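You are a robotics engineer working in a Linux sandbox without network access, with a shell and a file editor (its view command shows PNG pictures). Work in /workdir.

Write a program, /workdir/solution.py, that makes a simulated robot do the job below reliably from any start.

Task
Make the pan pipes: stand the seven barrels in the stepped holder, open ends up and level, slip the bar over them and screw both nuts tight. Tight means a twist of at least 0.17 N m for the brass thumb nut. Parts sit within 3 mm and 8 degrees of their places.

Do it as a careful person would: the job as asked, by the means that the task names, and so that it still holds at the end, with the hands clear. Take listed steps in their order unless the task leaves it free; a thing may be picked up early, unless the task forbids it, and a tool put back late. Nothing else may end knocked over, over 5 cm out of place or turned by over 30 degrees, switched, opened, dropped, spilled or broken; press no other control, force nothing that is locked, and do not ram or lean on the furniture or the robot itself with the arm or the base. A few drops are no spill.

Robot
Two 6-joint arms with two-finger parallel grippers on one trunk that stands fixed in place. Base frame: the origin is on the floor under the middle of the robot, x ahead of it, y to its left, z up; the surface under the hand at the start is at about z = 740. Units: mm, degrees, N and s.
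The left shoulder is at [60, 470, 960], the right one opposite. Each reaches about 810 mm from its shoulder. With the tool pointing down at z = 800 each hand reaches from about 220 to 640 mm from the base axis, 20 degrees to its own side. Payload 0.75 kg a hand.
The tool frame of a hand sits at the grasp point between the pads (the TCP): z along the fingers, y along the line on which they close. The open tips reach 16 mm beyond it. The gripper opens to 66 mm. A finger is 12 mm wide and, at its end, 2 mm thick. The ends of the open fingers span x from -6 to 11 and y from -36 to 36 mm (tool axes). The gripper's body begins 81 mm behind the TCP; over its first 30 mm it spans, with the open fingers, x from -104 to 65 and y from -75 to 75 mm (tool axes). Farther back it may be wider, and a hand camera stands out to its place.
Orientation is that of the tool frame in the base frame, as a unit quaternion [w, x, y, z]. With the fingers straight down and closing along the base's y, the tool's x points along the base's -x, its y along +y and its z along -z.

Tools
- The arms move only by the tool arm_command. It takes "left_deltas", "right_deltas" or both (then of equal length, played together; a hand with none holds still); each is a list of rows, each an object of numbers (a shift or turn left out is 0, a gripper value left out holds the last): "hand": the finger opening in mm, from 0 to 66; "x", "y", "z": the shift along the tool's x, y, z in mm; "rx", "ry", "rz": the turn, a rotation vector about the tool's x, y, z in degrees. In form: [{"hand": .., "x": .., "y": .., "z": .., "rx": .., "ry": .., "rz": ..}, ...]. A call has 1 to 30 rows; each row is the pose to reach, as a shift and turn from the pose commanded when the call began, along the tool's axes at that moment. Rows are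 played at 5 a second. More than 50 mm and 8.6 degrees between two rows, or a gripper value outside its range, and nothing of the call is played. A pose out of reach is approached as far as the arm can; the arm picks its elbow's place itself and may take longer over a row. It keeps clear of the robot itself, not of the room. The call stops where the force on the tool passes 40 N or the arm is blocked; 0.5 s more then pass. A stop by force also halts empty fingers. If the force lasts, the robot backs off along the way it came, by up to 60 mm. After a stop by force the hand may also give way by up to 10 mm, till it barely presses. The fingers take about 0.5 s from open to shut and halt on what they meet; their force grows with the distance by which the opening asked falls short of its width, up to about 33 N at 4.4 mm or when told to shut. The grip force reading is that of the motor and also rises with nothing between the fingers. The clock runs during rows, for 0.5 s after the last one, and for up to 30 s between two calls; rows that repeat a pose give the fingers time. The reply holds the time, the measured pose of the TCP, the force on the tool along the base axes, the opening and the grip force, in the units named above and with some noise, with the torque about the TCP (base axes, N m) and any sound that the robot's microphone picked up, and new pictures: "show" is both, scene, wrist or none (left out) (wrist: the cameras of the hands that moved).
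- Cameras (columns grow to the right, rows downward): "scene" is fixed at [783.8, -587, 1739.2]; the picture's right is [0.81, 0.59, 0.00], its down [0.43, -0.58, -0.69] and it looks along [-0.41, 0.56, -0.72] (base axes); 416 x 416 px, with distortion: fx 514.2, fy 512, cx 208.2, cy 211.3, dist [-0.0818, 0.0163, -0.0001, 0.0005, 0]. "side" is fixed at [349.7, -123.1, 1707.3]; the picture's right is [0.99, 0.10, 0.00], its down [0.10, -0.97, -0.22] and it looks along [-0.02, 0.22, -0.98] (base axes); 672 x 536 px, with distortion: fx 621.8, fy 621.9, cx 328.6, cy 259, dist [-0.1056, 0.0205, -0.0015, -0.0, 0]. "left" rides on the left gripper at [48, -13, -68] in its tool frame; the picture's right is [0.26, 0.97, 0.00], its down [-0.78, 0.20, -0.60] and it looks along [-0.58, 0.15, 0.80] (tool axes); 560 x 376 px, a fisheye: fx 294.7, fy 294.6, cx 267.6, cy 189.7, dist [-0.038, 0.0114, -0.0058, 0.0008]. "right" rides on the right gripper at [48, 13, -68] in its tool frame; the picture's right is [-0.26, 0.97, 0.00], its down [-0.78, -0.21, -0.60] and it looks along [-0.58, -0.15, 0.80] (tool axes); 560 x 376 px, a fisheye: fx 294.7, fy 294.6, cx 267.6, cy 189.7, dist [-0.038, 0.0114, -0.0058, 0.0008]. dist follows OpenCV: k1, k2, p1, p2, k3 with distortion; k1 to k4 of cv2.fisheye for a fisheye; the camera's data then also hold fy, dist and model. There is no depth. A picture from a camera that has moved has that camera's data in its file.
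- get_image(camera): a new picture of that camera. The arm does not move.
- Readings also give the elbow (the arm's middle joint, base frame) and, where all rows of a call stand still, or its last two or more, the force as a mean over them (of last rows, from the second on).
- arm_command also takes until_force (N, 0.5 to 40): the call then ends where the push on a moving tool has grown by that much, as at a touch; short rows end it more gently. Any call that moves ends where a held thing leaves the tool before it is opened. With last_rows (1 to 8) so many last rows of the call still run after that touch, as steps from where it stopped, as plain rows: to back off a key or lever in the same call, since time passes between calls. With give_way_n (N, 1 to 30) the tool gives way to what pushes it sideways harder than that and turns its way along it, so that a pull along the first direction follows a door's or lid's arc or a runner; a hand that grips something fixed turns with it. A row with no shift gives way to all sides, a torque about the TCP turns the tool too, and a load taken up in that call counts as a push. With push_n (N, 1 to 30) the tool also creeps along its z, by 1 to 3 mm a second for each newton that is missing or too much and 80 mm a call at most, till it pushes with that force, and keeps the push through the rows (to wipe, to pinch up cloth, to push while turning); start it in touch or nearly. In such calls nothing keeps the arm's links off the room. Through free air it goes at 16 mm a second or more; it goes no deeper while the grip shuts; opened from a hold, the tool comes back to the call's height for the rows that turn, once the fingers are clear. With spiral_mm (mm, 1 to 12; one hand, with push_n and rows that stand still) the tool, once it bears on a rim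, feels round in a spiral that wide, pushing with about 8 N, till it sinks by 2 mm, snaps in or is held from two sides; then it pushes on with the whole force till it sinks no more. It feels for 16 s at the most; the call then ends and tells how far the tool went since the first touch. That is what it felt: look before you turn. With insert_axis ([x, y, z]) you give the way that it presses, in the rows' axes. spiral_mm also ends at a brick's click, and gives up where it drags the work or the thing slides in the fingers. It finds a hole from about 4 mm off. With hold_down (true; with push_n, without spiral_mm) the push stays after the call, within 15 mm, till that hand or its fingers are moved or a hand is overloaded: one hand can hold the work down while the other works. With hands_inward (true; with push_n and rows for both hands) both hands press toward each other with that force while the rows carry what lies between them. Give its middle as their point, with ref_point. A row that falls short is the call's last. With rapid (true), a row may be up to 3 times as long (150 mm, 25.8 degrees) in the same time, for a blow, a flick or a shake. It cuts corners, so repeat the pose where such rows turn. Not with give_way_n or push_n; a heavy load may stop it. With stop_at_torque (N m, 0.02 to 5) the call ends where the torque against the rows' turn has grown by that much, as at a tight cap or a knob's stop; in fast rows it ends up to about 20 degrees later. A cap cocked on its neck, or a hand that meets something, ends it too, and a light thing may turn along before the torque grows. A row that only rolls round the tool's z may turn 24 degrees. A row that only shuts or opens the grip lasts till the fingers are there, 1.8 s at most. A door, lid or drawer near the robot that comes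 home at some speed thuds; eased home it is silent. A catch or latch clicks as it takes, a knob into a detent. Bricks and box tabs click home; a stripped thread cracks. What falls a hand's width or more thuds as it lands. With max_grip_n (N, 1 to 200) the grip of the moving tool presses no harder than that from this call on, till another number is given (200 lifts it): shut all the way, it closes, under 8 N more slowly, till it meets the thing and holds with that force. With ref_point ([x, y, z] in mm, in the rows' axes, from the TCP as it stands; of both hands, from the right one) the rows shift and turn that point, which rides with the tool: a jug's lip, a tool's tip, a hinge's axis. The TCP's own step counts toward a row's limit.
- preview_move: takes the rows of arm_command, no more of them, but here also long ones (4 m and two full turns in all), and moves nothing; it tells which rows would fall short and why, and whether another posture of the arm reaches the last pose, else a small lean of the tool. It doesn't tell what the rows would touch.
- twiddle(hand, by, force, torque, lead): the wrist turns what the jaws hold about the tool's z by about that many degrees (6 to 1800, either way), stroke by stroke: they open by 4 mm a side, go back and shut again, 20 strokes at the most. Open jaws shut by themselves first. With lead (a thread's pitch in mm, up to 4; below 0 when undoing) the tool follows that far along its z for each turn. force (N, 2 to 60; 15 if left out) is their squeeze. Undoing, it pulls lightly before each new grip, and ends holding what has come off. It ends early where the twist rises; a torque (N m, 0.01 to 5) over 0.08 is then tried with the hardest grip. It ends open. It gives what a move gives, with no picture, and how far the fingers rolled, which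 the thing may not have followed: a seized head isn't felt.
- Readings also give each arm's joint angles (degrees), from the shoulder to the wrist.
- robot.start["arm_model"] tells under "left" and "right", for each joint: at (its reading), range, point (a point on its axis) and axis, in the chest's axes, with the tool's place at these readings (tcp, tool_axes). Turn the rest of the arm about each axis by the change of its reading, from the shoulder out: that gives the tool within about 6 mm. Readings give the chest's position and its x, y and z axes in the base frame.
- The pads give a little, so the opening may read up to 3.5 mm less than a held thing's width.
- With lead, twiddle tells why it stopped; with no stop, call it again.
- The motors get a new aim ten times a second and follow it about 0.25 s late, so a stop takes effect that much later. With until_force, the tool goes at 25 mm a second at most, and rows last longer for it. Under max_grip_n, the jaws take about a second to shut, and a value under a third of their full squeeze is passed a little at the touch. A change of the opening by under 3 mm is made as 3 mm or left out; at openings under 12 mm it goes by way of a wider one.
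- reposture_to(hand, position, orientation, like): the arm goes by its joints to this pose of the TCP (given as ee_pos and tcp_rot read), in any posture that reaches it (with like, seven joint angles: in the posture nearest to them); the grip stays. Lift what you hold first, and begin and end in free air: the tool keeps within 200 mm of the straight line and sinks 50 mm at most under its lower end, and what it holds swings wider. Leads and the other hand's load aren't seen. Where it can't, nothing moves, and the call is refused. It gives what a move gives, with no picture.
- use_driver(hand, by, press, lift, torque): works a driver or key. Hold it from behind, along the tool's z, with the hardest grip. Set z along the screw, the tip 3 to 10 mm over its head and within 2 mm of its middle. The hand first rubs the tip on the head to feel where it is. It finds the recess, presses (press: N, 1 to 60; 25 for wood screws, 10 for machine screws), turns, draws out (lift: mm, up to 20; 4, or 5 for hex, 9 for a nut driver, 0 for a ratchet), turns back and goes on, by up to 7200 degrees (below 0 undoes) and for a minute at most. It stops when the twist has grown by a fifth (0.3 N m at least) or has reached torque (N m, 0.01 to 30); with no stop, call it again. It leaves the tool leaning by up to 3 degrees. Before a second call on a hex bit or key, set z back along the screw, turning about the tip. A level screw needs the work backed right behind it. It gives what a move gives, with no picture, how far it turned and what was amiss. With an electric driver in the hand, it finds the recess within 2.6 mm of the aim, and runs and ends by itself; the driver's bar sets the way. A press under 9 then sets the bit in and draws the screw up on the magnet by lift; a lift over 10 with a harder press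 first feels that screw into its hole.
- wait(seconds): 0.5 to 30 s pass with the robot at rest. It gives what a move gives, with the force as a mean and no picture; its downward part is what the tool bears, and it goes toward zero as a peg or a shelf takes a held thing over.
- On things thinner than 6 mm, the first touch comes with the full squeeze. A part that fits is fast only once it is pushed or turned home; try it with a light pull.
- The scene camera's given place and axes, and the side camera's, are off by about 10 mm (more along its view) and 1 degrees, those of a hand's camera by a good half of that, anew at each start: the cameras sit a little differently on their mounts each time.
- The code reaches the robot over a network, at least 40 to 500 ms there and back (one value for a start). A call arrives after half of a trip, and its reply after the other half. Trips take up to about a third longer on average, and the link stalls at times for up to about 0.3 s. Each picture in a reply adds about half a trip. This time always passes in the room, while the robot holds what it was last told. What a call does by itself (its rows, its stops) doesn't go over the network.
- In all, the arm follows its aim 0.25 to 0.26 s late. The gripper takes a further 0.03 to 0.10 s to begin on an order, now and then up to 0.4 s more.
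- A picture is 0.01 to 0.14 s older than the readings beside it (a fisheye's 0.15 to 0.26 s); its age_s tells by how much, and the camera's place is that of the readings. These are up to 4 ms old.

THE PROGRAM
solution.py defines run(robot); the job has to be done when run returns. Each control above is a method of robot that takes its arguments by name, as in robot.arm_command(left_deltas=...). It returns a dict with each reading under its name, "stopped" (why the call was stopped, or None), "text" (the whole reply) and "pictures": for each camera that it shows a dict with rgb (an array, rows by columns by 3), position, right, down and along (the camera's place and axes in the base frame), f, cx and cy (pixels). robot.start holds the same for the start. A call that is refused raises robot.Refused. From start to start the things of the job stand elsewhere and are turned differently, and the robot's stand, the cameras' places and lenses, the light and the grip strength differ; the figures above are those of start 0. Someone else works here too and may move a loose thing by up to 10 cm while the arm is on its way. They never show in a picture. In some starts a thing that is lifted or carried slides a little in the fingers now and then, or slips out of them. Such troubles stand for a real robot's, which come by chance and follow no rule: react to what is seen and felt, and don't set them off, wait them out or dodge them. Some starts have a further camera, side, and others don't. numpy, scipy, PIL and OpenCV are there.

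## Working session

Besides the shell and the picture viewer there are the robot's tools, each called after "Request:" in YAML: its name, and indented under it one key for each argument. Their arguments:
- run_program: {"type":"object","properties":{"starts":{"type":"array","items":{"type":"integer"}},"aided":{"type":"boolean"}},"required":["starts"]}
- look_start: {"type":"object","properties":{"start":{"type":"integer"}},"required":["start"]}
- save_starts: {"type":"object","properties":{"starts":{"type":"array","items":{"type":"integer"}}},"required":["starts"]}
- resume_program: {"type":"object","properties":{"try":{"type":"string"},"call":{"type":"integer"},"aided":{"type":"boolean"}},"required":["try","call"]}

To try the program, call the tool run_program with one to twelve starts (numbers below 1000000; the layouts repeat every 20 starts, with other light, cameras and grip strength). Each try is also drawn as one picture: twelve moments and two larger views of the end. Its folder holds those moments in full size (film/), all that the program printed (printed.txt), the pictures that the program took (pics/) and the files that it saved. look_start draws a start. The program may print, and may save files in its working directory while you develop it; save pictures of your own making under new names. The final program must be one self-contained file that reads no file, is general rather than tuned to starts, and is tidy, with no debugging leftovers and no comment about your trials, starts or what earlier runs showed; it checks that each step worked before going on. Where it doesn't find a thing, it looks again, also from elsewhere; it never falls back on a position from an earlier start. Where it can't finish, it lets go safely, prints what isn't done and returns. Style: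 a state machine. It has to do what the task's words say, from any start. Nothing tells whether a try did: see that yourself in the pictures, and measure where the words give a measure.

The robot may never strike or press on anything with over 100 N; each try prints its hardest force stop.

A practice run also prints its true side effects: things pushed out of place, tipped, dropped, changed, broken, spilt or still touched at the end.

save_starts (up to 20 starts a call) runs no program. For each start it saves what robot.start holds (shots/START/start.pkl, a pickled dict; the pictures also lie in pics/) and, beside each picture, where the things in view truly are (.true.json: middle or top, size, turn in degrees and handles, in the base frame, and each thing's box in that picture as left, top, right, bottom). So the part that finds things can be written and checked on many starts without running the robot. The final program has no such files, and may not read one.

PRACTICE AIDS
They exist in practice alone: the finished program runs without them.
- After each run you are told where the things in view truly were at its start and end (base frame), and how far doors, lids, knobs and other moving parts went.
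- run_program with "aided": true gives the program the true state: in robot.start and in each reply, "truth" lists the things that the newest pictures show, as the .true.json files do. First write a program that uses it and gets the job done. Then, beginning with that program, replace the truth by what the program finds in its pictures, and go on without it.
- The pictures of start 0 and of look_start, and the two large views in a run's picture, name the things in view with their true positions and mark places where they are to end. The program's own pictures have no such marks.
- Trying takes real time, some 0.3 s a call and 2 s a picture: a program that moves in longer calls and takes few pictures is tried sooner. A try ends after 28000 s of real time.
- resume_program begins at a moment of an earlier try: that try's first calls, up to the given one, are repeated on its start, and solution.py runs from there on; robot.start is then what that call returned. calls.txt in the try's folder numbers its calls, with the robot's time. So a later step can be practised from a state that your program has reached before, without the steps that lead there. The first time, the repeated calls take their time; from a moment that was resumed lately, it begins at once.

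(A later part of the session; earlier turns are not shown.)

```bash
cd /workdir; cat src/world.py src/blob.py src/kit.py exp/dev.py
```

```text
# ---------------------------------------------------------------- what is known, and how well

def spread(shift, turn):
    """Standard errors of a pose: shifts in mm and turns in degrees, each one number or three."""
    return np.r_[np.ones(3) * shift, np.ones(3) * turn * DEG]


def grid(*axes):
    return np.array(list(itertools.product(*axes)), float)


class Node:
    """An uncertain pose (in the board's frame, or the tool frame of the arm that carries it) or six joint offsets."""

    def __init__(self, slot, pose, solids=(), arm=None):
        self.slot, self.pose, self.solids, self.arm, self.known = slot, pose, solids, arm, True


class World:
    """One Kalman filter over the board, the parts, the arms' joint offsets and the hand cameras' mounts."""

    def __init__(self):
        self.nodes, self.cov, self.parts = [], np.zeros((0, 0)), {}
        self.site = self.add(shifted(z=TABLE_Z), spread(0, 0))
        self.site.known = False
        self.add_part('board', np.eye(4), board_solids(), spread(0, 0))
        self.add_part('holder', shifted(*HOLDER_AT), holder_solids(), spread((1, 1, .1), (.1, .1, .5)))
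        self.add_part('bar', shifted(*BAR_AT), bar_solids(), spread((2, 2, .1), (.1, .1, 1)))
        for name, (_, x, y) in BARRELS.items():
            self.add_part(name, shifted(x, y, BOARD_TOP), barrel_solids(name), spread((.5, .5, .1), 1))
        for name, y in NUTS.items():
            self.add_part(name, shifted(0, 2.5 * y, BOARD_TOP), nut_solids(), spread(0, 0))
            self.parts[name].known = False

    def add(self, pose, errors, solids=(), arm=None):
        node = Node(slice(len(self.cov), len(self.cov) + 6), pose, solids, arm)
        self.nodes.append(node)
        self.cov = np.pad(self.cov, (0, 6))
        self.loosen(node, errors)
        return node

    def add_part(self, name, pose, solids, errors):
        self.parts[name] = self.add(pose, errors, solids)

    def loosen(self, node, errors, about=None):
        """Allow for further errors, in the node's own axes or about another frame given like its pose."""
        lever = np.eye(6) if about is None else adjoint(inv(node.pose) @ about)
        self.cov[node.slot, node.slot] += lever * np.square(errors) @ lever.T

    def put(self, node, pose, errors, arm=None, about=None):
        """Forget all about a node and give it a new pose."""
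        node.pose, node.arm, node.known = pose, arm, True
        self.cov[node.slot], self.cov[:, node.slot] = 0, 0
        self.loosen(node, errors, about)

    def pose_of(self, name):
        part = self.parts[name]
        return part.arm.tool() @ part.pose if part.arm else part.pose

    def save(self):
        return [node.pose for node in self.nodes], self.cov.copy()

    def restore(self, state):
        for node, pose in zip(self.nodes, state[0]):
            node.pose = pose
        self.cov = state[1].copy()

    def scene(self, arm):
        """What this arm's camera has before it: names, poses in the camera with solids, and their Jacobians."""
        eye = inv(arm.mount.pose)
        pose, jacobian = arm.chain.forward(arm.q + arm.bias.pose)
        hand = eye @ inv(arm.slack.pose)
        site = hand @ inv(pose) @ self.site.pose
        carried, resting = np.zeros((2, 6, len(self.cov)))
        carried[:, arm.mount.slot] = resting[:, arm.mount.slot] = -np.eye(6)
        resting[:, arm.slack.slot], resting[:, self.site.slot] = -adjoint(eye), adjoint(site)
        resting[:, arm.bias.slot] = -adjoint(hand @ frame(pose[:3, :3].T)) @ jacobian
        names, parts, jacobians = ['fingers'], [(eye, finger_solids(arm.width))], [carried]
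        for name, part in self.parts.items():
            if part.known and part.arm in (arm, None):
                names.append(name)
                parts.append(((eye if part.arm else site) @ part.pose, part.solids))
                jacobians.append((carried if part.arm else resting).copy())
                jacobians[-1][:, part.slot] = adjoint(parts[-1][0])
        return names, parts, np.array(jacobians)

    def edges(self, arm, view, wanted, pitch=.016):
        names, parts, jacobians = self.scene(arm)
        edges = Edges(view, parts, [i for i, name in enumerate(names) if name in wanted], pitch)
        return names, edges, jacobians

    def shift(self, step):
        for node in self.nodes:
            node.pose = node.pose + step[node.slot] if node.pose.ndim == 1 else node.pose @ twist(step[node.slot])

    def snap(self, arm, view, wanted, steps):
        """A coarse start for fit: take the best of some steps of the named parts in the camera's frame."""
        names, edges, jacobians = self.edges(arm, view, wanted, .025)
        if len(edges.point) > 10:
            h = jacobians[names.index(wanted[0])]
            gain = self.cov @ h.T @ np.linalg.inv(h @ self.cov @ h.T + np.diag(spread(.2, .05) ** 2))
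            self.shift(gain @ edges.best_of(view, steps))

    def fit(self, arm, view, wanted, rounds=3):
        """Draw the named parts' edges onto the picture. Tells for each how many there are and what share matches."""
        moved, size = np.zeros(len(self.cov)), np.eye(len(self.cov))
        for remaining in range(rounds, -1, -1):
            names, edges, jacobians = self.edges(arm, view, wanted)
            if len(edges.point) < 10:
                return {}
            slopes = np.einsum('ni,nij->nj', edges.slopes(view), jacobians[edges.owner])
            doubt = np.sqrt(((slopes @ self.cov) * slopes).sum(1))
            reach = 3 + np.minimum(2.5 * doubt, 11) * (remaining / rounds) ** 2
            offset, found = edges.search(view, reach)
            step = 0 * moved
            for k in range(7):
                scale = np.maximum(reach * .6 * .7 ** k, reach * .2)
                weight = found / (1 + ((offset - slopes @ step) / scale) ** 2) ** 2 / .8 ** 2
                normal = size + self.cov @ slopes.T @ (slopes * weight[:, None])
                step = np.linalg.solve(normal, self.cov @ (slopes.T @ (weight * offset)) - moved)
            self.shift(step)
            moved += step
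        self.cov = np.linalg.solve(normal, self.cov)
        self.cov = (self.cov + self.cov.T) / 2
        good = found & (abs(offset - slopes @ step) < 1)
        return {names[i]: (np.sum(edges.owner == i), good[edges.owner == i].mean()) for i in set(edges.owner)}

    def observe(self, arm, view, wanted, rounds=3):
        """Learn from a hand picture.

        Returns the parts that it confirms, and the number of edge points of each that it refutes and leaves out.
        """
        self.put(arm.slack, np.eye(4), spread(.5, .1))
        self.loosen(self.site, spread((.2, .2, 0), (0, 0, .04)))
        self.loosen(arm.bias, .03 * DEG + .002 * abs(arm.q - arm.q_seen))
        arm.q_seen = arm.q
        for name in wanted:
            if name not in ('fingers', 'board'):
                part = self.parts[name]
                if part.arm:
                    self.loosen(part, spread((.1, .03, .3), (.1, .5, .1)), shifted(3, 0, 10))
                else:
                    self.loosen(part, spread((.2, .2, .05), .05))
        before, refuted = self.save(), collections.Counter()
        while True:
            marks = self.fit(arm, view, set(wanted) - set(refuted), rounds)
            poor = {name: count for name, (count, share) in marks.items() if count >= 12 and share < .5}
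            if not poor:
                return {name for name, (count, _) in marks.items() if count >= 12}, refuted
            self.restore(before)
            refuted.update(poor)


# ---------------------------------------------------------------- finding a loose part by its colour

TONE_AXES = unit([[1, -1, 0], [1, 1, -2], [1, 1, 1]])
TONES = SHADES @ TONE_AXES.T


def misfit(hues, paint, palest, deepest):
    """From 0 to 1: how far each hue is from the paint's, within this range of its saturation."""
    strength = np.clip((hues * paint).sum(-1) / (paint ** 2).sum(-1), palest, deepest)
    return np.clip(np.linalg.norm(hues - paint * strength[:, None], axis=1) / .13 - .25, 0, 1)


class Sight:
    """A hand picture, its camera's pose, the known things before it, and the part that is sought."""

    def __init__(self, view, camera, parts, piece):
        self.view, self.camera, self.parts, self.piece = view, camera, parts, piece

    def shows(self, points):
        points = apply(inv(self.camera), points)
        distances = np.linalg.norm(points, axis=1)
        return self.view.sees(points) & (distances < 420) & (cast(self.parts, unit(points))[0] > distances)

    def patch(self, middle, spare=14):
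        point = apply(inv(self.camera), middle)
        half = 1.15 * self.view.focus[0] * math.atan((self.piece.radius + spare) / np.linalg.norm(point))
        return Patch(self, self.view.project(point) - half, (2 * half, 2 * half), half / (28 if self.piece.small else 50))

    def spots(self):
        """Places where enough of the part's paint shows."""
        patch, spots = Patch(self, np.zeros(2), self.view.rgb.shape[1::-1], 2), []
        mask = (patch.evidence > .4).reshape(patch.pixels.shape[:2]).astype(np.uint8)
        mask = cv2.morphologyEx(cv2.morphologyEx(mask, cv2.MORPH_OPEN, np.ones((2, 2))), cv2.MORPH_CLOSE, np.ones((5, 5)))
        count, labels = cv2.connectedComponents(mask)
        for label in range(1, count):
            inside = labels.ravel() == label
            ray = self.camera[:3, :3] @ unit(patch.rays[inside].mean(0))
            if ray[2] < -.3:
                distance = min(np.median(patch.depth[inside]), -self.camera[2, 3] / ray[2]) + 8 / ray[2]
                if inside.sum() * (2 * distance / self.view.focus[0]) ** 2 > 8 * self.piece.radius:
                    spots.append(self.camera[:3, 3] + ray * distance)
        return spots


class Patch:
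    """Some pixels of a sight, and how far each speaks for the part's paint rather than for the known things there."""

    def __init__(self, sight, corner, size, stride):
        view, self.camera, self.solids = sight.view, sight.camera, sight.piece.solids
        self.pixels = corner + np.stack(np.meshgrid(*[np.arange(0, n, stride) for n in size]), -1)
        self.rays = view.rays(self.pixels.reshape(-1, 2))
        self.depth, behind, _ = cast(sight.parts, self.rays)
        tones = np.log(sample(cv2.GaussianBlur(view.rgb, (0, 0), .8), self.pixels).reshape(-1, 3) + 8) @ TONE_AXES.T
        hue, expected, own = tones[:, :2], TONES[behind, :2], TONES[self.solids[0].paint, :2]
        plain = np.linalg.norm(hue - expected, axis=1) < .1
        if plain.sum() > 100:
            hue = hue - np.median((hue - expected)[plain], 0)
        palest = np.interp(tones[:, 2], (9, 9.25), (.52, .3))
        against, toward = misfit(hue, expected, .7, 1.3), misfit(hue, own, palest, 1.8)
        self.usable = view.sees(self.rays * 100) & ~np.isin(behind, [PAINTS.index('steel'), PAINTS.index('finger')])
        self.usable &= ~view.glare(self.pixels).ravel()
        self.evidence = (against - toward) * self.usable
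        sure = self.evidence > .5
        self.dark = np.clip(2 * (np.median(tones[sure, 2]) - tones[:, 2]) - 1.5, -1, 1) if sure.any() else 0 * sure

    def score(self, pose):
        """The shares of the patch that speak for this pose, that the part would cover, and that fit its dark holes."""
        depth, paint, _ = cast([(inv(self.camera) @ pose, self.solids)], self.rays)
        shown = (depth < self.depth + 3) & self.usable
        hole = shown & (paint == PAINTS.index('hole'))
        return np.array([self.evidence[shown].sum(), shown.sum(), self.dark[hole].sum()]) / len(shown)


def climb(score, pose, pivot, moves, size):
    """Improve a pose by ever smaller tries of some shifts and turns about the point pivot of its own frame."""
    best = score(pose)
    while size > .25:
        start = best
        for move in np.vstack([moves, -moves]) * size:
            about = frame(None, apply(pose, pivot))
            trial = about @ twist(move) @ inv(about) @ pose
            value = score(trial)
            if value > best:
                best, pose = value, trial
        if best == start:
            size /= 2
    return best, pose


def meeting_point(eyes, points):
    """The point nearest to the lines from these eyes through these points."""
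    across = [np.eye(3) - .99 * np.outer(ray, ray) for ray in unit(np.subtract(points, eyes))]
    return np.linalg.solve(sum(across), sum(a @ point for a, point in zip(across, points)))


def resting_pose(sights, spot, terrain, berths):
    """The pose at rest, maybe one of the berths, that explains these sights best; None if no pose does."""
    piece = sights[0].piece
    patches = [sight.patch(spot) for sight in sights]

    def gap(pose):
        corners = apply(pose, piece.corners)
        return (corners[:, 2] - terrain.under(corners)).min()

    def score(pose, supported=False):
        evidence, cover, holes = sum(patch.score(pose) for patch in patches)
        return evidence + holes - (0 if supported else .02 * min(abs(gap(pose)), 8) * cover)

    moves = np.diag([1, 1, 1] + [1 / piece.radius] * 3)
    poses = [frame(turn, spot) @ shifted(*-piece.middle) for turn in piece.attitudes]
    fits = [(1.06 * score(pose, True), pose) for pose in berths]
    for pose in poses[:2] + sorted(poses[2:], key=score)[-5:]:
        fits.append(climb(score, pose, piece.middle, moves, 4))
        if abs(math.sin(2 * tilt_of(pose))) < .01:
            value, level = climb(score, shifted(z=-gap(pose)) @ pose, piece.middle, moves[[0, 1, 5]], 4)
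            fits.append((1.06 * value, level))
    pose = max(fits, key=lambda fit: fit[0])[1]
    evidence, cover, _ = sum(patch.score(pose) for patch in patches)
    stray = sum(np.maximum(patch.evidence, 0).mean() for patch in patches) - evidence
    return pose if evidence > max(.4 * cover, .7 * stray) and gap(pose) < 15 else None


TABLE_Z = 740.0
BOARD_TOP, BOARD_HALF = 11.0, (110, 260)
BARRELS = {'pink': (58.3, 60, -220), 'purple': (65.4, 0, 190), 'blue': (73.4, -60, 130), 'green': (82.4, 60, 220),
           'yellow': (87.3, 60, -160), 'orange': (98.0, 0, -190), 'red': (110.0, 60, 160)}
BARREL_RADIUS, SOCKET_TOP = 6.0, 29.0
HOLDER_AT, BAR_AT = (45, 0, 0), (-50, -20, 19)
HOLE_PITCH, STEP_PLUS_LENGTH, POST_TOP, STUD_TOP, STUD_Y = 17.0, 155.7, 102.0, 122.0, 88.0
HOLE_DEPTH, NUTS = 26.7, {'left nut': STUD_Y, 'right nut': -STUD_Y}
BAR_THICK, NUT_HEIGHT, NUT_COLLAR, NUT_RADIUS, THREAD = 8.0, 14.0, 4.0, 12.0, 6.0


def hole_mouth(name):
    return np.array([0, (list(BARRELS).index(name) - 3) * HOLE_PITCH, STEP_PLUS_LENGTH - BARRELS[name][0]])


def board_solids():
    (x, y), top = BOARD_HALF, BOARD_TOP
    solids = [box('board', (-x, x), (-y, y), (top - .5, top)),
              box('table', (.1 - x, x - .1), (.1 - y, y - .1), (0, top - .5), False),
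              box('label', (-105.3, -90.9), (-55, 55), (top, top + .2)),
              box('block', (19.6, 70.4), (-11.8, 11.8), (top, 36))]
    for s in (-1, 1):
        solids += [box('block', (19.6, 70.4), (s * 70.7, s * 112.4), (top, 36)),
                   box('block', (-69.8, -30.2), (s * 70 - 23.7, s * 70 - 16.3), (top, 19))]
    return solids + [box('block', (x - 13.4, x + 13.4), (y - 13.4, y + 13.4), (top, SOCKET_TOP))
                     for _, x, y in BARRELS.values()]


def holder_solids():
    solids = []
    for s in (-1, 1):
        solids += [box('ply', (-13, 13), (s * 59.6, s * 99.9), (BOARD_TOP, POST_TOP)),
                   cylinder('steel', 0, s * STUD_Y, (POST_TOP, STUD_TOP), 3, False)]
    for name in BARRELS:
        _, y, z = hole_mouth(name)
        solids += [box('ply', (-13, 13), (y - HOLE_PITCH / 2, y + HOLE_PITCH / 2), (BOARD_TOP, z)), opening(0, y, z, 6.2)]
    return solids


def bar_solids():
    solids = []
    for s in (-1, 1):
        solids += [box('bar', (-13.8, 13.8), (s * 60.2, s * 99.8), (0, BAR_THICK)),
                   box('bar', (s * 7.5, s * 13.8), (-60.2, 60.2), (0, BAR_THICK)),
                   opening(0, s * STUD_Y, BAR_THICK, 3.6)]
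    return solids


def barrel_solids(name):
    length = BARRELS[name][0]
    return [cylinder(name, 0, 0, (0, length), BARREL_RADIUS - .1), opening(0, 0, length, 4.7, False)]


def nut_solids():
    """The flanks mirror their surroundings, so only the top face and its hole are traced."""
    return [cylinder('brass', 0, 0, (NUT_HEIGHT - .1, NUT_HEIGHT), NUT_RADIUS), opening(0, 0, NUT_HEIGHT, 3.3),
            cylinder('steel', 0, 0, (NUT_COLLAR, NUT_HEIGHT - .1), NUT_RADIUS - .1, False),
            cylinder('steel', 0, 0, (0, NUT_COLLAR), 6.5, False), opening(0, 0, 0, 3.3, False)]


def finger_solids(width):
    """The fingertips, and unpainted blocks that hide what lies behind the knuckles."""
    rings = {15.4: ((-1.4, -.06), (8.6, -.06), (8.6, 1.55), (-1.4, 1.55)),
             -25: ((-16, 4.07), (10.8, 4.07), (16.2, 20.5), (-16, 20.5))}
    solids = []
    for s in (-1, 1):
        solids += [Solid('finger', [(x, s * (width / 2 + y), z) for z, ring in rings.items() for x, y in ring]),
                   box('steel', (-30, 22), (s * (width / 2 + 16), s * (width / 2 + 50)), (-22, -75), False),
                   box('steel', (-30, 12), (s * (width / 2 + 3), s * (width / 2 + 24)), (-23, -75), False)]
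    return solids


def board_guesses(view):
    """The two likeliest poses of the board in the base frame, from its blue outline in one picture."""
    cell, centre, half = 8.0, np.array([420.0, 50.0]), 75
    grid = np.stack(np.meshgrid(*[np.arange(-half, half + 1) * cell] * 2), -1)
    shade = cv2.GaussianBlur(np.log(view.rgb + 8), (0, 0), 1)
    blue = shade[..., 2] - shade[..., 0]
    x, y = np.meshgrid(np.arange(-18, 19) * cell, np.arange(-37, 38) * cell)
    outside = np.maximum(abs(x) - BOARD_HALF[0], abs(y) - BOARD_HALF[1])
    inner, outer = (outside < -6) & (outside > -30), (outside > 6) & (outside < 30)
    pattern = (inner / inner.sum() - outer / outer.sum()).astype(np.float32)
    best = (-np.inf,)
    for angle in np.radians(np.arange(-90, 90, 3)):
        plane = yawed(angle, [*centre, TABLE_Z + BOARD_TOP])
        points = apply(inv(view.given) @ plane, np.dstack([grid, 0 * grid[..., 0]]))
        seen = view.sees(points)
        values = sample(blue, view.project(points))
        if seen.sum() < 200:
            continue
        flat = np.clip(values - np.percentile(values[seen], 15) - .3, -.25, .25) * seen
        _, score, _, (i, j) = cv2.minMaxLoc(cv2.matchTemplate(flat.astype(np.float32), pattern, cv2.TM_CCORR))
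        if score > best[0]:
            best = (score, plane @ frame(None, [*grid[j + 37, i + 18], -BOARD_TOP]))
    return [best[1], best[1] @ yawed(math.pi)] if len(best) > 1 else []




import pickle, time, sys, os, traceback
np.set_printoptions(suppress=True,precision=1,linewidth=220)
class Stream(list):
    def __init__(s,name): s.f=open(name,'wb')
    def append(s,x):
        pickle.dump(x,s.f); s.f.flush()
        if isinstance(x,tuple): list.append(s,(x[0],x[1],{k:v for k,v in x[2].items() if k!='pictures'}))
def unstream(name):
    f=open(name,'rb'); out=[]
    while True:
        try: out.append(pickle.load(f))
        except (EOFError,pickle.UnpicklingError): return out[0] if len(out)==1 and isinstance(out[0],list) else out
class Rec:
    """records calls"""
    def __init__(s,robot): s._r=robot; s.start=robot.start; s.Refused=robot.Refused; s.log=Stream('log.pkl'); s.log.append(('start',{},robot.start)); s.base=0; s.t=robot.start['time_s']
    def n(s): return s.base+len(s.log)-1
    def __getattr__(s,name):
        if name.startswith('_'): raise AttributeError(name)
        f=getattr(s._r,name)
        def g(**k):
            if s.t-s.start['time_s']>CAP or time.time()-T0>REALCAP: raise KeyboardInterrupt
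            o=f(**k); s.log.append((name,k,o)); s.t=o.get('time_s',s.t)
            if 'reach' in o.get('text','') : print('   !reach', s.n(),[l[:200] for l in o['text'].split('\n') if 'reach' in l])
            if o.get('stopped'): print('   !stopped', s.n(), o['stopped'][:120])
            for key in o:
                if 'sound' in key or 'heard' in key or 'micro' in key: print('   !sound',s.n(),key,o[key])
            return o
        return g
def overlay(world,arm,view,wanted,name,s=2):
    names,E,_=world.edges(arm,view,wanted)
    im=cv2.resize(np.clip((view.rgb[...,::-1]/255)**.8*270,0,255).astype(np.uint8),None,fx=s,fy=s,interpolation=cv2.INTER_CUBIC)
    if len(E.point):
        off,ok=E.search(view,np.full(len(E.point),4.))
        for p,n,o,k in zip(E.pixel,E.normal,off,ok):
            a=tuple(((p+.5)*s-.5).round().astype(int))
            cv2.circle(im,a,1,(0,255,0) if k and abs(o)<.8 else (0,0,255),-1)
    cv2.imwrite(name,im,[cv2.IMWRITE_JPEG_QUALITY,80])
def P(T): return f'{T[:3,3]} z{T[:3,2]*57.3}'
def TH(T): return f'th{math.acos(np.clip(-T[2,2],-1,1))/DEG*(-1 if T[2,0]>0 else 1):.0f} az{math.atan2(-T[0,1],T[1,1])/DEG:.0f}'
_fit=World.fit
def fit(s,arm,view,wanted,rounds=3):
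    m=_fit(s,arm,view,wanted,rounds); s.marks=m; s.allmarks={**getattr(s,'allmarks',{}),**m}; return m
World.fit=fit
JOB=[]
def truth_of(job,name):
    tr=job.robot.log[-1][2].get('truth') or []
    b=[t for t in (job.robot.start.get('truth') or [])+tr if 'board' in t['name']]
    if not b or name is None: return ''
    b=np.array(b[-1]['centre'],float); b[2]=740; key='nut' if 'nut' in name else 'brown bar' if name=='bar' else name+' felt'
    c=apply(job.world.pose_of(name),PIECES[name].middle); ts=[t for t in tr if key in t['name']]
    if not ts: return ''
    t=min(ts,key=lambda t:np.linalg.norm(np.array(t['centre'])-b-c)); return f"| est-true {c-(np.array(t['centre'])-b)} tilt {tilt_of(job.world.pose_of(name))/DEG:.0f}/{t['tilt']}"
_obs=World.observe
def observe(s,arm,view,wanted,rounds=3):
    a=arm.tool(); s.allmarks={}; b=pickle.dumps((s,arm)); r=_obs(s,arm,view,wanted,rounds); n=arm.robot.n(); d=difference(a,arm.tool()); job=JOB[0]; ref={k for k,(c,v) in s.allmarks.items() if c>=12 and k not in r[0]}
    SNAP.append(dict(n=n,side=arm.side,name=job.name,wanted=list(wanted),before=b,after=pickle.dumps((s,arm))))
    print(f'  look {n} {arm.side[0]} {TH(arm.tool())} d',d[:3],np.degrees(d[3:]),' '.join(f'{k}:{c}/{v:.2f}' for k,(c,v) in sorted(s.allmarks.items()) if k in('board','holder','fingers',job.name) or v<.7),'REFUTED '+str(ref) if ref else '',truth_of(job,job.name) if job.name and job.part.known else '')
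    overlay(s,arm,view,wanted,f'o{n:04d}_{arm.side}.jpg'); return r
World.observe=observe
_re=Crew.recheck
def recheck(s,moves,pivot):
    a=s.world.pose_of(s.name); p,g,m=_re(s,moves,pivot); print(f'      recheck {s.name} gain {g:.3f} match {m:.2f} d',apply(p,pivot)-apply(a,pivot),f'{np.linalg.norm(difference(a,p)[3:])/DEG:.1f}deg', ('hand '+str(apply(inv(s.part.pose),PAD))+' %.1f'%(math.atan2(s.part.pose[0,2],-s.part.pose[2,2])/DEG)) if s.part.arm else P(s.part.pose)); return p,g,m
Crew.recheck=recheck
_rp=resting_pose
def resting_pose(*a):
    t=time.time(); p=_rp(*a); m=''
    if p is not None:
        pa=[x.patch(a[1]) for x in a[0]]; e,c,h=sum(x.score(p) for x in pa); m=f'{P(p)} match {e/c:.2f} holes {h/c:.3f} stray {sum(np.maximum(x.evidence,0).mean() for x in pa)/e-1:.2f}'
    print(f'      resting {time.time()-t:.1f}s spot',a[1],m); return p
_ease=Arm.ease; TR=[]
def ease(s,point,shift,urge):
    _ease(s,point,shift,urge); TR.append((apply(s.tool(),point),s.robot.log[-1][2][s.side+'_force'][2]))
Arm.ease=ease
_desc=Arm.descend
def descend(s,point,goal,*a,**k):
    TR.clear(); g=apply(s.tool(),point)-goal; ok=_desc(s,point,goal,*a,**k)
    print('      descend',s.robot.n(),'%.1f'%ok,'(%.1f %.1f %.0f)'%tuple(g),' '.join('(%.1f %.1f %.0f|%.0f)'%(*(p-goal),f) for p,f in TR)); return ok
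Arm.descend=descend
_glide=Arm.glide
def glide(s,poses,**k):
    n=s.robot.n()
    try: _glide(s,poses,**k)
    finally:
        job=JOB[0]; o=s.robot.log[-1][2]; w,x,y,z=o[s.side+'_tcp_rot']; R=Rotation.from_quat([x,y,z,w]).as_matrix()
        tr=[(t['centre'],t['tilt']) for c in s.robot.log[n-s.robot.base+1:] for t in c[2].get('truth') or [] if 'holder' in t['name']]; c=apply(job.world.site.pose,job.on_stud(0)); tr+=[t['yaw'] for t in o.get('truth') or [] if 'nut' in t['name'] and np.hypot(*(t['centre']-c)[:2])<20]
        print(f"      glide {len(poses)} torque {-R[:,2]@o[s.side+'_moment']:.2f} F {o[s.side+'_force']} w {s.width} height {job.nut_height():.1f} turns {job.turns[job.name]:.1f}",TH(s.tool()),'pad',apply(s.tool(),PAD)-job.on_stud(0),tr)
Arm.glide=glide
def wrap(name):
    f=getattr(Job,name)
    def g(s,*a,**k):
        print(f'== {name} {s.name} call {s.robot.n()} t {s.robot.t:.0f} real {time.time()-T0:.0f}'); STATES.append(dict(n=s.robot.n(),state=name,job=pickle.dumps(s))); return f(s,*a,**k)
    g.__name__=name; setattr(Job,name,g)
for _n in 'wake survey choose search pick carry lay insert reach_nut stroke inspect recover give_up leave'.split():
    if _n!='choose': wrap(_n)
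Arm.__getstate__=lambda s:{k:v for k,v in vars(s).items() if k not in('robot','view')}
Job.__getstate__=lambda s:{k:v for k,v in vars(s).items() if k!='robot'}
Node.__getstate__=lambda s:{k:v for k,v in vars(s).items() if k!='solids'}
for _c in [v for v in list(globals().values()) if isinstance(v,type) and v.__module__==__name__]:
    _c.__module__='__main__'; setattr(sys.modules['__main__'],_c.__name__,_c)
def revive(w):
    for n,p in w.parts.items(): p.solids=PIECES[n].solids if n in PIECES else globals()[n+'_solids']()
T0=time.time()
RESUME=None; CAP=2400; REALCAP=3000
def run(robot):
    global SNAP,STATES
    robot=Rec(robot); SNAP=Stream('snaps.pkl'); STATES=Stream('states.pkl')
    try:
        if RESUME:
            st=[s for s in unstream(f'/workdir/runs/{RESUME[0]}/states.pkl') if s['n']==RESUME[1]][-1]
            job=pickle.loads(st['job']); job.robot=robot; robot.base=RESUME[1]; open('base.txt','w').write(str(RESUME[1])); revive(job.world)
            for a in job.arms:
                a.robot=robot
                if a.side in robot.start['pictures']: a.view=View(robot.start['pictures'][a.side])
            JOB.append(job); Job.wake=lambda s:getattr(s,st['state'])
        else:
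            job=Job(robot); JOB.append(job)
        job.run(); print('END t',robot.t,'calls',robot.n(),'real %.0f'%(time.time()-T0))
    except KeyboardInterrupt: print('CAPPED t',robot.t)
    except Exception: print(traceback.format_exc())
    print('\n'.join(['.'*60]*60))
```

```bash
cd /workdir; cat src/geo.py src/kin.py src/track.py; cat tmp/sum.sh; cat tmp/ed.py
```

```text
import collections
import itertools
import math

import cv2
import numpy as np
from scipy.spatial.transform import Rotation

DEG = math.pi / 180
UP = np.array([0, 0, 1.0])


# ---------------------------------------------------------------- geometry

def unit(v):
    v = np.asarray(v, float)
    return v / np.maximum(np.linalg.norm(v, axis=-1, keepdims=True), 1e-12)


def rot(vector):
    return Rotation.from_rotvec(vector).as_matrix()


def rotvec(matrix):
    return Rotation.from_matrix(matrix).as_rotvec()


def frame(turn=None, place=(0, 0, 0)):
    pose = np.eye(4)
    pose[:3, 3] = place
    if turn is not None:
        pose[:3, :3] = turn
    return pose


def shifted(x=0.0, y=0.0, z=0.0):
    return frame(None, (x, y, z))


def yawed(angle, place=(0, 0, 0)):
    return frame(rot([0, 0, angle]), place)


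def squared_up(axes, place):
    u, _, vt = np.linalg.svd(np.array(axes, float).T)
    return frame(u @ vt, place)


def inv(pose):
    return frame(pose[:3, :3].T, -pose[:3, :3].T @ pose[:3, 3])


def apply(pose, points):
    return np.asarray(points, float) @ pose[:3, :3].T + pose[:3, 3]


def twist(step):
    return frame(rot(step[3:]), step[:3])


def adjoint(pose):
    turn = pose[:3, :3]
    return np.block([[turn, np.cross(pose[:3, 3], turn.T).T], [0 * turn, turn]])


def difference(a, b):
    """Shift and turn that lead from pose a to pose b, in the axes that both are given in."""
    return np.r_[b[:3, 3] - a[:3, 3], rotvec(b[:3, :3] @ a[:3, :3].T)]


def line(a, b, pace, turn=3 * DEG):
    """Evenly spaced poses from a (left out) to b."""
    way = difference(a, b)
    count = max(1, math.ceil(np.linalg.norm(way[:3]) / pace), math.ceil(np.linalg.norm(way[3:]) / turn))
    return [frame(rot(way[3:] * k / count) @ a[:3, :3], a[:3, 3] + way[:3] * k / count) for k in range(1, count + 1)]


def angle_between(a, b):
    return math.acos(np.clip(unit(a) @ unit(b), -1, 1))


def tilt_of(pose):
    return math.acos(np.clip(pose[2, 2], -1, 1))


def sample(image, pixels):
    if not pixels.size:
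        return np.zeros(pixels.shape[:-1] + image.shape[2:])
    flat = pixels.reshape(len(pixels), -1, 2).astype(np.float32)
    values = cv2.remap(image, flat[..., 0], flat[..., 1], cv2.INTER_LINEAR, borderMode=cv2.BORDER_REPLICATE)
    return values.reshape(pixels.shape[:-1] + image.shape[2:])


class View:
    """One picture with its lens."""

    def __init__(self, picture):
        self.rgb = np.asarray(picture['rgb'], np.float32)
        self.focus = np.array([picture['f'], picture.get('fy', picture['f'])])
        self.centre = np.array([picture['cx'], picture['cy']])
        self.k = np.array(picture.get('dist', [0] * 5), float)
        self.fisheye = picture.get('model') == 'fisheye'
        self.given = squared_up([picture['right'], picture['down'], picture['along']], picture['position'])

    def bend(self, s):
        return 1 + s * (self.k[0] + s * (self.k[1] + s * (self.k[2] + s * self.k[3])))

    def project(self, p):
        if self.fisheye:
            r = np.maximum(np.hypot(p[..., 0], p[..., 1]), 1e-9)
            angle = np.arctan2(r, p[..., 2])
            return p[..., :2] * (angle * self.bend(angle ** 2) / r)[..., None] * self.focus + self.centre
        k, x, y = self.k, p[..., 0] / p[..., 2], p[..., 1] / p[..., 2]
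        s = x * x + y * y
        g = 1 + s * (k[0] + s * (k[1] + s * k[4]))
        bent = [x * g + 2 * k[2] * x * y + k[3] * (s + 2 * x * x), y * g + k[2] * (s + 2 * y * y) + 2 * k[3] * x * y]
        return np.stack(bent, -1) * self.focus + self.centre

    def rays(self, pixels):
        q = (np.asarray(pixels, float) - self.centre) / self.focus
        if self.fisheye:
            angle = r = np.maximum(np.linalg.norm(q, axis=-1), 1e-9)
            for _ in range(6):
                angle = r / self.bend(angle ** 2)
            return np.concatenate([q * (np.sin(angle) / r)[..., None], np.cos(angle)[..., None]], -1)
        p = np.concatenate([q, np.ones(q.shape[:-1] + (1,))], -1)
        for _ in range(6):
            p[..., :2] += q - (self.project(p) - self.centre) / self.focus
        return unit(p)

    def glare(self, pixels):
        return sample(self.rgb, pixels)[..., :2].min(-1) > 243

    def sees(self, p):
        pixels, size = self.project(p), np.array(self.rgb.shape[1::-1])
        inside = (pixels > 5).all(-1) & (pixels < size - 6).all(-1)
        return inside & (p[..., 2] > 5) & (unit(p)[..., 2] > (.56 if self.fisheye else .7))


class Chain:
    """Kinematics of one arm in the base frame."""

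    def __init__(self, model, chest):
        self.used = [i for i, axis in enumerate(model['axis']) if np.linalg.norm(axis) > .5]
        self.zero = np.radians(model['at'])[self.used]
        self.limits = np.radians(model['range'])[self.used]
        self.axes = unit(np.array(model['axis'])[self.used])
        self.points = np.array(model['point'])[self.used] + chest
        self.tool = squared_up(model['tool_axes'], np.array(model['tcp']) + chest)
        self.shoulder, self.wrist = self.points[1], apply(inv(self.tool), self.points[4])
        upper = self.points[2] - self.shoulder
        self.upper, self.fore = np.linalg.norm(upper), np.linalg.norm(self.points[4] - self.points[2])
        self.crook = math.atan2(upper @ np.cross(self.axes[1], UP), upper[2]) - self.zero[1]

    def forward(self, q):
        """The tool's pose and its Jacobian."""
        turn, place, axes, points = np.eye(3), np.zeros(3), [], []
        for step, axis, point in zip(rot(self.axes * (q - self.zero)[:, None]), self.axes, self.points):
            axes.append(turn @ axis)
            points.append(turn @ point + place)
            turn = turn @ step
            place = points[-1] - turn @ point
        pose = frame(turn, place) @ self.tool
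        return pose, np.vstack([np.cross(axes, pose[:3, 3] - points).T, np.transpose(axes)])

    def backward(self, goals):
        """Joint angles for many tool poses, elbow up. The arm is straight for those that are too far."""
        way = goals[:, :3, :3] @ self.wrist + goals[:, :3, 3] - self.shoulder
        a, b, c = self.upper, self.fore, np.linalg.norm(way, axis=1)
        swing = np.arctan2(way[:, 1], way[:, 0])
        lift = np.arccos(way[:, 2] / c) - np.arccos(np.clip((a * a + c * c - b * b) / (2 * a * c), -1, 1))
        bend = np.arccos(np.clip((c * c - a * a - b * b) / (2 * a * b), -1, 1))
        m = Rotation.from_euler('ZY', np.c_[swing, lift + bend]).inv().as_matrix() @ goals[:, :3, :3]
        sign = np.sign(self.axes[0, 2])
        return np.c_[sign * swing, lift - self.crook, bend + self.crook, sign * np.arctan2(m[:, 1, 2], m[:, 0, 2]),
                     np.arccos(np.clip(m[:, 2, 2], -1, 1)), sign * np.arctan2(m[:, 2, 1], -m[:, 2, 0])]

    def solve(self, goal):
        q = self.backward(goal[None])[0]
        for _ in range(2):
            pose, jacobian = self.forward(q)
            q = q + np.clip(np.linalg.lstsq(jacobian, difference(pose, goal), rcond=None)[0], -.02, .02)
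        return q


# ---------------------------------------------------------------- finding modelled edges in pictures

PAINT = {'table': (188, 188, 153), 'board': (86, 115, 128), 'ply': (157, 154, 117), 'block': (128, 110, 79),
         'bar': (137, 114, 88), 'hole': (38, 34, 22), 'steel': (150, 155, 160), 'label': (205, 215, 212),
         'finger': (42, 46, 44), 'glare': (255, 255, 215), 'brass': (150, 135, 48), 'pink': (165, 110, 134),
         'purple': (100, 72, 140), 'blue': (58, 86, 148), 'green': (59, 128, 71), 'yellow': (160, 148, 44),
         'orange': (165, 105, 39), 'red': (138, 60, 46)}
PAINTS = list(PAINT)
SHADES = np.log(np.array(list(PAINT.values()), float) + 8)
GLOSSY = PAINTS.index('pink')


class Solid:
    """A convex piece: a prism given by the corners of its two ends, or a cylinder along z."""

    def __init__(self, paint, corners=None, centre=None, radius=0, half=0, traced=True):
        self.paint, self.traced = PAINTS.index(paint), traced
        self.round = corners is None
        if self.round:
            self.centre, self.radius, self.half = np.array(centre, float), radius, half
            self.reach = math.hypot(radius, half)
            turns = np.arange(16) * math.pi / 8
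            self.corners = self.centre + [(radius * math.cos(a), radius * math.sin(a), z)
                                          for z in (-half, half) for a in turns]
            return
        self.corners = np.array(corners, float)
        self.centre = self.corners.mean(0)
        self.reach = np.linalg.norm(self.corners - self.centre, axis=1).max()
        n = len(self.corners) // 2
        ring = [(i, (i + 1) % n) for i in range(n)]
        self.links = np.array(ring + [(a + n, b + n) for a, b in ring] + [(i, i + n) for i in range(n)])
        a, b, c = self.corners[np.array([(0, 1, 2), (n, n + 1, n + 2)] + [(i, j, j + n) for i, j in ring]).T]
        normals = unit(np.cross(b - a, c - a))
        self.normals = normals * np.sign(((a - self.centre) * normals).sum(1))[:, None]
        self.offsets = (a * self.normals).sum(1)

    def hit(self, eye, rays):
        """Distance at which each ray enters the solid; inf where it misses."""
        if self.round:
            o = eye - self.centre
            a = np.maximum((rays[:, :2] ** 2).sum(1), 1e-12)
            b = rays[:, :2] @ o[:2]
            disc = b * b - a * (o[:2] @ o[:2] - self.radius ** 2)
            root = np.sqrt(np.maximum(disc, 0))
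            caps = (np.array([-self.half, self.half]) - o[2]) / (rays[:, 2:] + 1e-12)
            near = np.maximum((-b - root) / a, caps.min(1))
            far = np.where(disc > 0, np.minimum((-b + root) / a, caps.max(1)), -np.inf)
        else:
            slope = rays @ self.normals.T + 1e-12
            at = (self.offsets - self.normals @ eye) / slope
            near, far = np.where(slope < 0, at, -np.inf).max(1), np.where(slope > 0, at, np.inf).min(1)
        return np.where((near < far) & (near > 0), near, np.inf)

    def outline(self, eye, pitch):
        """Points and directions along the edges, about pitch radians apart as seen from eye.

        The sheen of a glossy tube blurs its flanks inward, so these points are numbered in opposite pairs.
        """
        step = max(pitch * np.linalg.norm(self.centre - eye), .5)
        points, tangents, pairs, ends = [], [], [], []
        if self.round:
            n = max(12, int(4 * math.pi * self.radius / step))
            turns = (np.arange(n) + .5) * 2 * math.pi / n
            ring = np.stack([np.cos(turns), np.sin(turns), 0 * turns], 1)
            for z in [self.half] if self.half < .1 else [self.half, -self.half]:
                points.append(self.centre + ring * self.radius + [0, 0, z])
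                tangents.append(np.cross(UP, ring))
                pairs.append(np.zeros(n, int))
            o = eye - self.centre
            if math.hypot(o[0], o[1]) > self.radius * 1.05 and self.half >= .1:
                for side in (-1, 1):
                    a = math.atan2(o[1], o[0]) + side * math.acos(self.radius / math.hypot(o[0], o[1]))
                    p = self.centre + self.radius * np.array([math.cos(a), math.sin(a), 0])
                    ends.append((p - UP * self.half, p + UP * self.half))
        else:
            ends = self.corners[self.links]
        for a, b in ends:
            n = max(1, min(48, int(np.linalg.norm(b - a) / step + 1e-6)))
            points.append(a + ((np.arange(n) + .5) / n)[:, None] * (b - a))
            tangents.append(np.tile(unit(b - a), (n, 1)))
            pairs.append(np.arange(1, n + 1) * (self.paint >= GLOSSY))
        return np.vstack(points), np.vstack(tangents), np.concatenate(pairs)


def box(paint, xs, ys, zs, traced=True):
    ring = [(xs[0], ys[0]), (xs[1], ys[0]), (xs[1], ys[1]), (xs[0], ys[1])]
    return Solid(paint, [(x, y, z) for z in zs for x, y in ring], traced=traced)


def cylinder(paint, x, y, zs, radius, traced=True):
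    return Solid(paint, centre=(x, y, (zs[0] + zs[1]) / 2), radius=radius, half=(zs[1] - zs[0]) / 2, traced=traced)


def opening(x, y, z, radius, traced=True):
    return cylinder('hole', x, y, (z - .03, z + .03), radius, traced)


def cast(parts, rays):
    """Depth, paint and part index of the first thing on each camera ray. A part is (pose in the camera, solids)."""
    depth, paint, owner = np.full(len(rays), np.inf), np.zeros(len(rays), int), np.full(len(rays), -1)
    for index, (pose, solids) in enumerate(parts):
        eye, local = inv(pose)[:3, 3], rays @ pose[:3, :3]
        for solid in solids:
            way = solid.centre - eye
            gap = way @ way - solid.reach ** 2
            near = np.flatnonzero(local @ way > math.sqrt(gap)) if gap > 0 else np.arange(len(rays))
            if len(near):
                at = solid.hit(eye, local[near])
                first = at < depth[near]
                near = near[first]
                depth[near], paint[near], owner[near] = at[first], solid.paint, index
    return depth, paint, owner


class Edges:
    """Visible edge points of some parts, with the colour step to be expected across each."""

    def __init__(self, view, parts, wanted, pitch):
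        found = [(np.zeros((0, 3)), np.zeros((0, 3)), np.zeros(0, int), np.zeros(0, int))]
        for index in wanted:
            pose, solids = parts[index]
            for solid in solids:
                if solid.traced:
                    p, t, pair = solid.outline(inv(pose)[:3, 3], pitch)
                    found.append((apply(pose, p), t @ pose[:3, :3].T, np.full(len(p), index),
                                  np.where(pair, pair + 50 * index, 0)))
        self.point, tangent, self.owner, self.pair = (np.concatenate(a) for a in zip(*found))
        self.pixel = view.project(self.point)
        self.normal = unit(view.project(self.point + tangent * .1) - self.pixel)[:, ::-1] * [1, -1]
        self.keep(view.sees(self.point))
        self.keep(cast(parts, unit(self.point))[0] > np.linalg.norm(self.point, axis=1) - 1.5)
        across = self.pixel[:, None] + self.normal[:, None] * np.array([-3, -.6, .6, 3])[:, None]
        _, paint, owner = (a.reshape(-1, 4) for a in cast(parts, view.rays(across.reshape(-1, 2))))
        glaring = view.glare(self.pixel[:, None] + self.normal[:, None] * np.array([-4, -4, 4, 4])[:, None])
        paint[glaring & (paint == PAINTS.index('brass'))] = PAINTS.index('glare')
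        self.paints = paint[:, 1:3]
        stark = np.isin(self.paints, [PAINTS.index(name) for name in ('hole', 'finger', 'glare')]).any(1) & (self.pair == 0)
        step = SHADES[paint[:, 1]] - SHADES[paint[:, 2]]
        self.weights = unit(step - np.where(stark, 0, .85 + .15 * (self.pair > 0))[:, None] * step.mean(1)[:, None])
        self.contrast = (step * self.weights).sum(1)
        outer, outer_owner = paint[:, [0, 3]], owner[:, [0, 3]]
        rim = (outer == PAINTS.index('hole')) & (outer_owner == owner[:, 1:3]) & (self.paints >= GLOSSY)
        clean = ((outer == self.paints) | rim).all(1)
        own = (owner[:, 1:3] == self.owner[:, None]).any(1)
        self.keep(clean & own & (self.contrast > .2) & (paint != PAINTS.index('steel')).all(1))
        self.keep((self.pair == 0) | (np.bincount(self.pair, minlength=1)[self.pair] == 2))

    def keep(self, which):
        for name, values in vars(self).items():
            setattr(self, name, values[which])

    def paired(self, values):
        """These values, with those of each pair of points replaced by their mean."""
        sums = np.zeros((self.pair.max() + 1,) + values.shape[1:])
        np.add.at(sums, self.pair, values)
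        return np.where((self.pair > 0).reshape((-1,) + (1,) * (values.ndim - 1)), sums[self.pair] / 2, values)

    def search(self, view, reach):
        """Offset along each normal of the matching step within about reach pixels, and whether there is one."""
        soft = self.pair > 0
        reach = reach + 1.5 * soft
        steps = np.arange(-math.ceil(reach.max()) - 4, math.ceil(reach.max()) + 4.01, .5)
        lines = self.pixel[:, None] + self.normal[:, None] * steps[:, None]
        side = self.normal[:, None, ::-1] * [1.3, -1.3]
        colours = sum(sample(view.rgb, lines + k * side) for k in (-1, 0, 1)) / 3
        shade = (np.log(colours + 8) * self.weights[:, None]).sum(2)
        drop = np.where(soft[:, None], shade[:, 3:-13] - shade[:, 13:-3], shade[:, 5:-11] - shade[:, 11:-5])
        drop /= self.contrast[:, None]
        rows, away = np.arange(len(drop)), abs(steps[8:-8]) / reach[:, None]
        best = (np.minimum(drop, 1 + .1 * drop) * np.exp(-.35 * away ** 2) * (away <= 1)).argmax(1)
        found = (drop[rows, best] > .25) & (abs(steps[best + 8]) < reach - .5)
        near = colours[rows[:, None], best[:, None] + np.arange(17)]
        change = near[:, 2:4].sum(1) - near[:, -4:-2].sum(1)
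        mix = (near * (change - soft[:, None] * change.mean(1, keepdims=True))[:, None]).sum(2)
        slope = (mix[:, :-2] - mix[:, 2:]) * (abs(np.arange(-7, 8)) <= 5 + 2 * soft[:, None])
        slope = np.maximum(slope - .4 * slope.max(1, keepdims=True), 0) + 1e-9
        offset = steps[best + 8] + slope @ np.arange(-3.5, 3.6, .5) / slope.sum(1)
        return self.paired(offset), self.paired(found * 1.0) == 1

    def slopes(self, view):
        """How each point's offset along its normal changes with a shift and turn in the camera's frame."""
        moved = view.project(self.point[:, None] + np.eye(3) * .01) - self.pixel[:, None]
        slopes = (moved * self.normal[:, None]).sum(2) / .01
        return self.paired(np.hstack([slopes, np.cross(self.point, slopes)]))

    def best_of(self, view, steps):
        """Of some shifts and turns in the camera's frame, the one that lays the edges best on the picture."""
        shade, scores = cv2.GaussianBlur(np.log(view.rgb + 8), (0, 0), 2), []
        for some in np.array_split(steps, len(steps) // 400 + 1):
            pixels = view.project(self.point @ rot(some[:, 3:]).transpose(0, 2, 1) + some[:, None, :3])
            drop = sample(shade, pixels - self.normal * 4) - sample(shade, pixels + self.normal * 4)
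            scores.append(np.clip((drop * self.weights).sum(2) / self.contrast, -.6, .6).mean(1))
        return steps[np.concatenate(scores).argmax()]


#!/bin/bash
# short trace
for r in "$@"; do echo "#### $r"; grep -v "^\.\.\." runs/$r/printed.txt | grep -v '^  look\|^      \|^== \(recover\|carry\|insert\|stroke\|pick\|search\|reach\)' | cut -c1-150 | uniq -c | sed 's/^ *//' ; done
def sub(f,a,b):
    f='/workdir/'+f; s=open(f).read(); assert s.count(a)==1,(f,a,s.count(a)); open(f,'w').write(s.replace(a,b))
```

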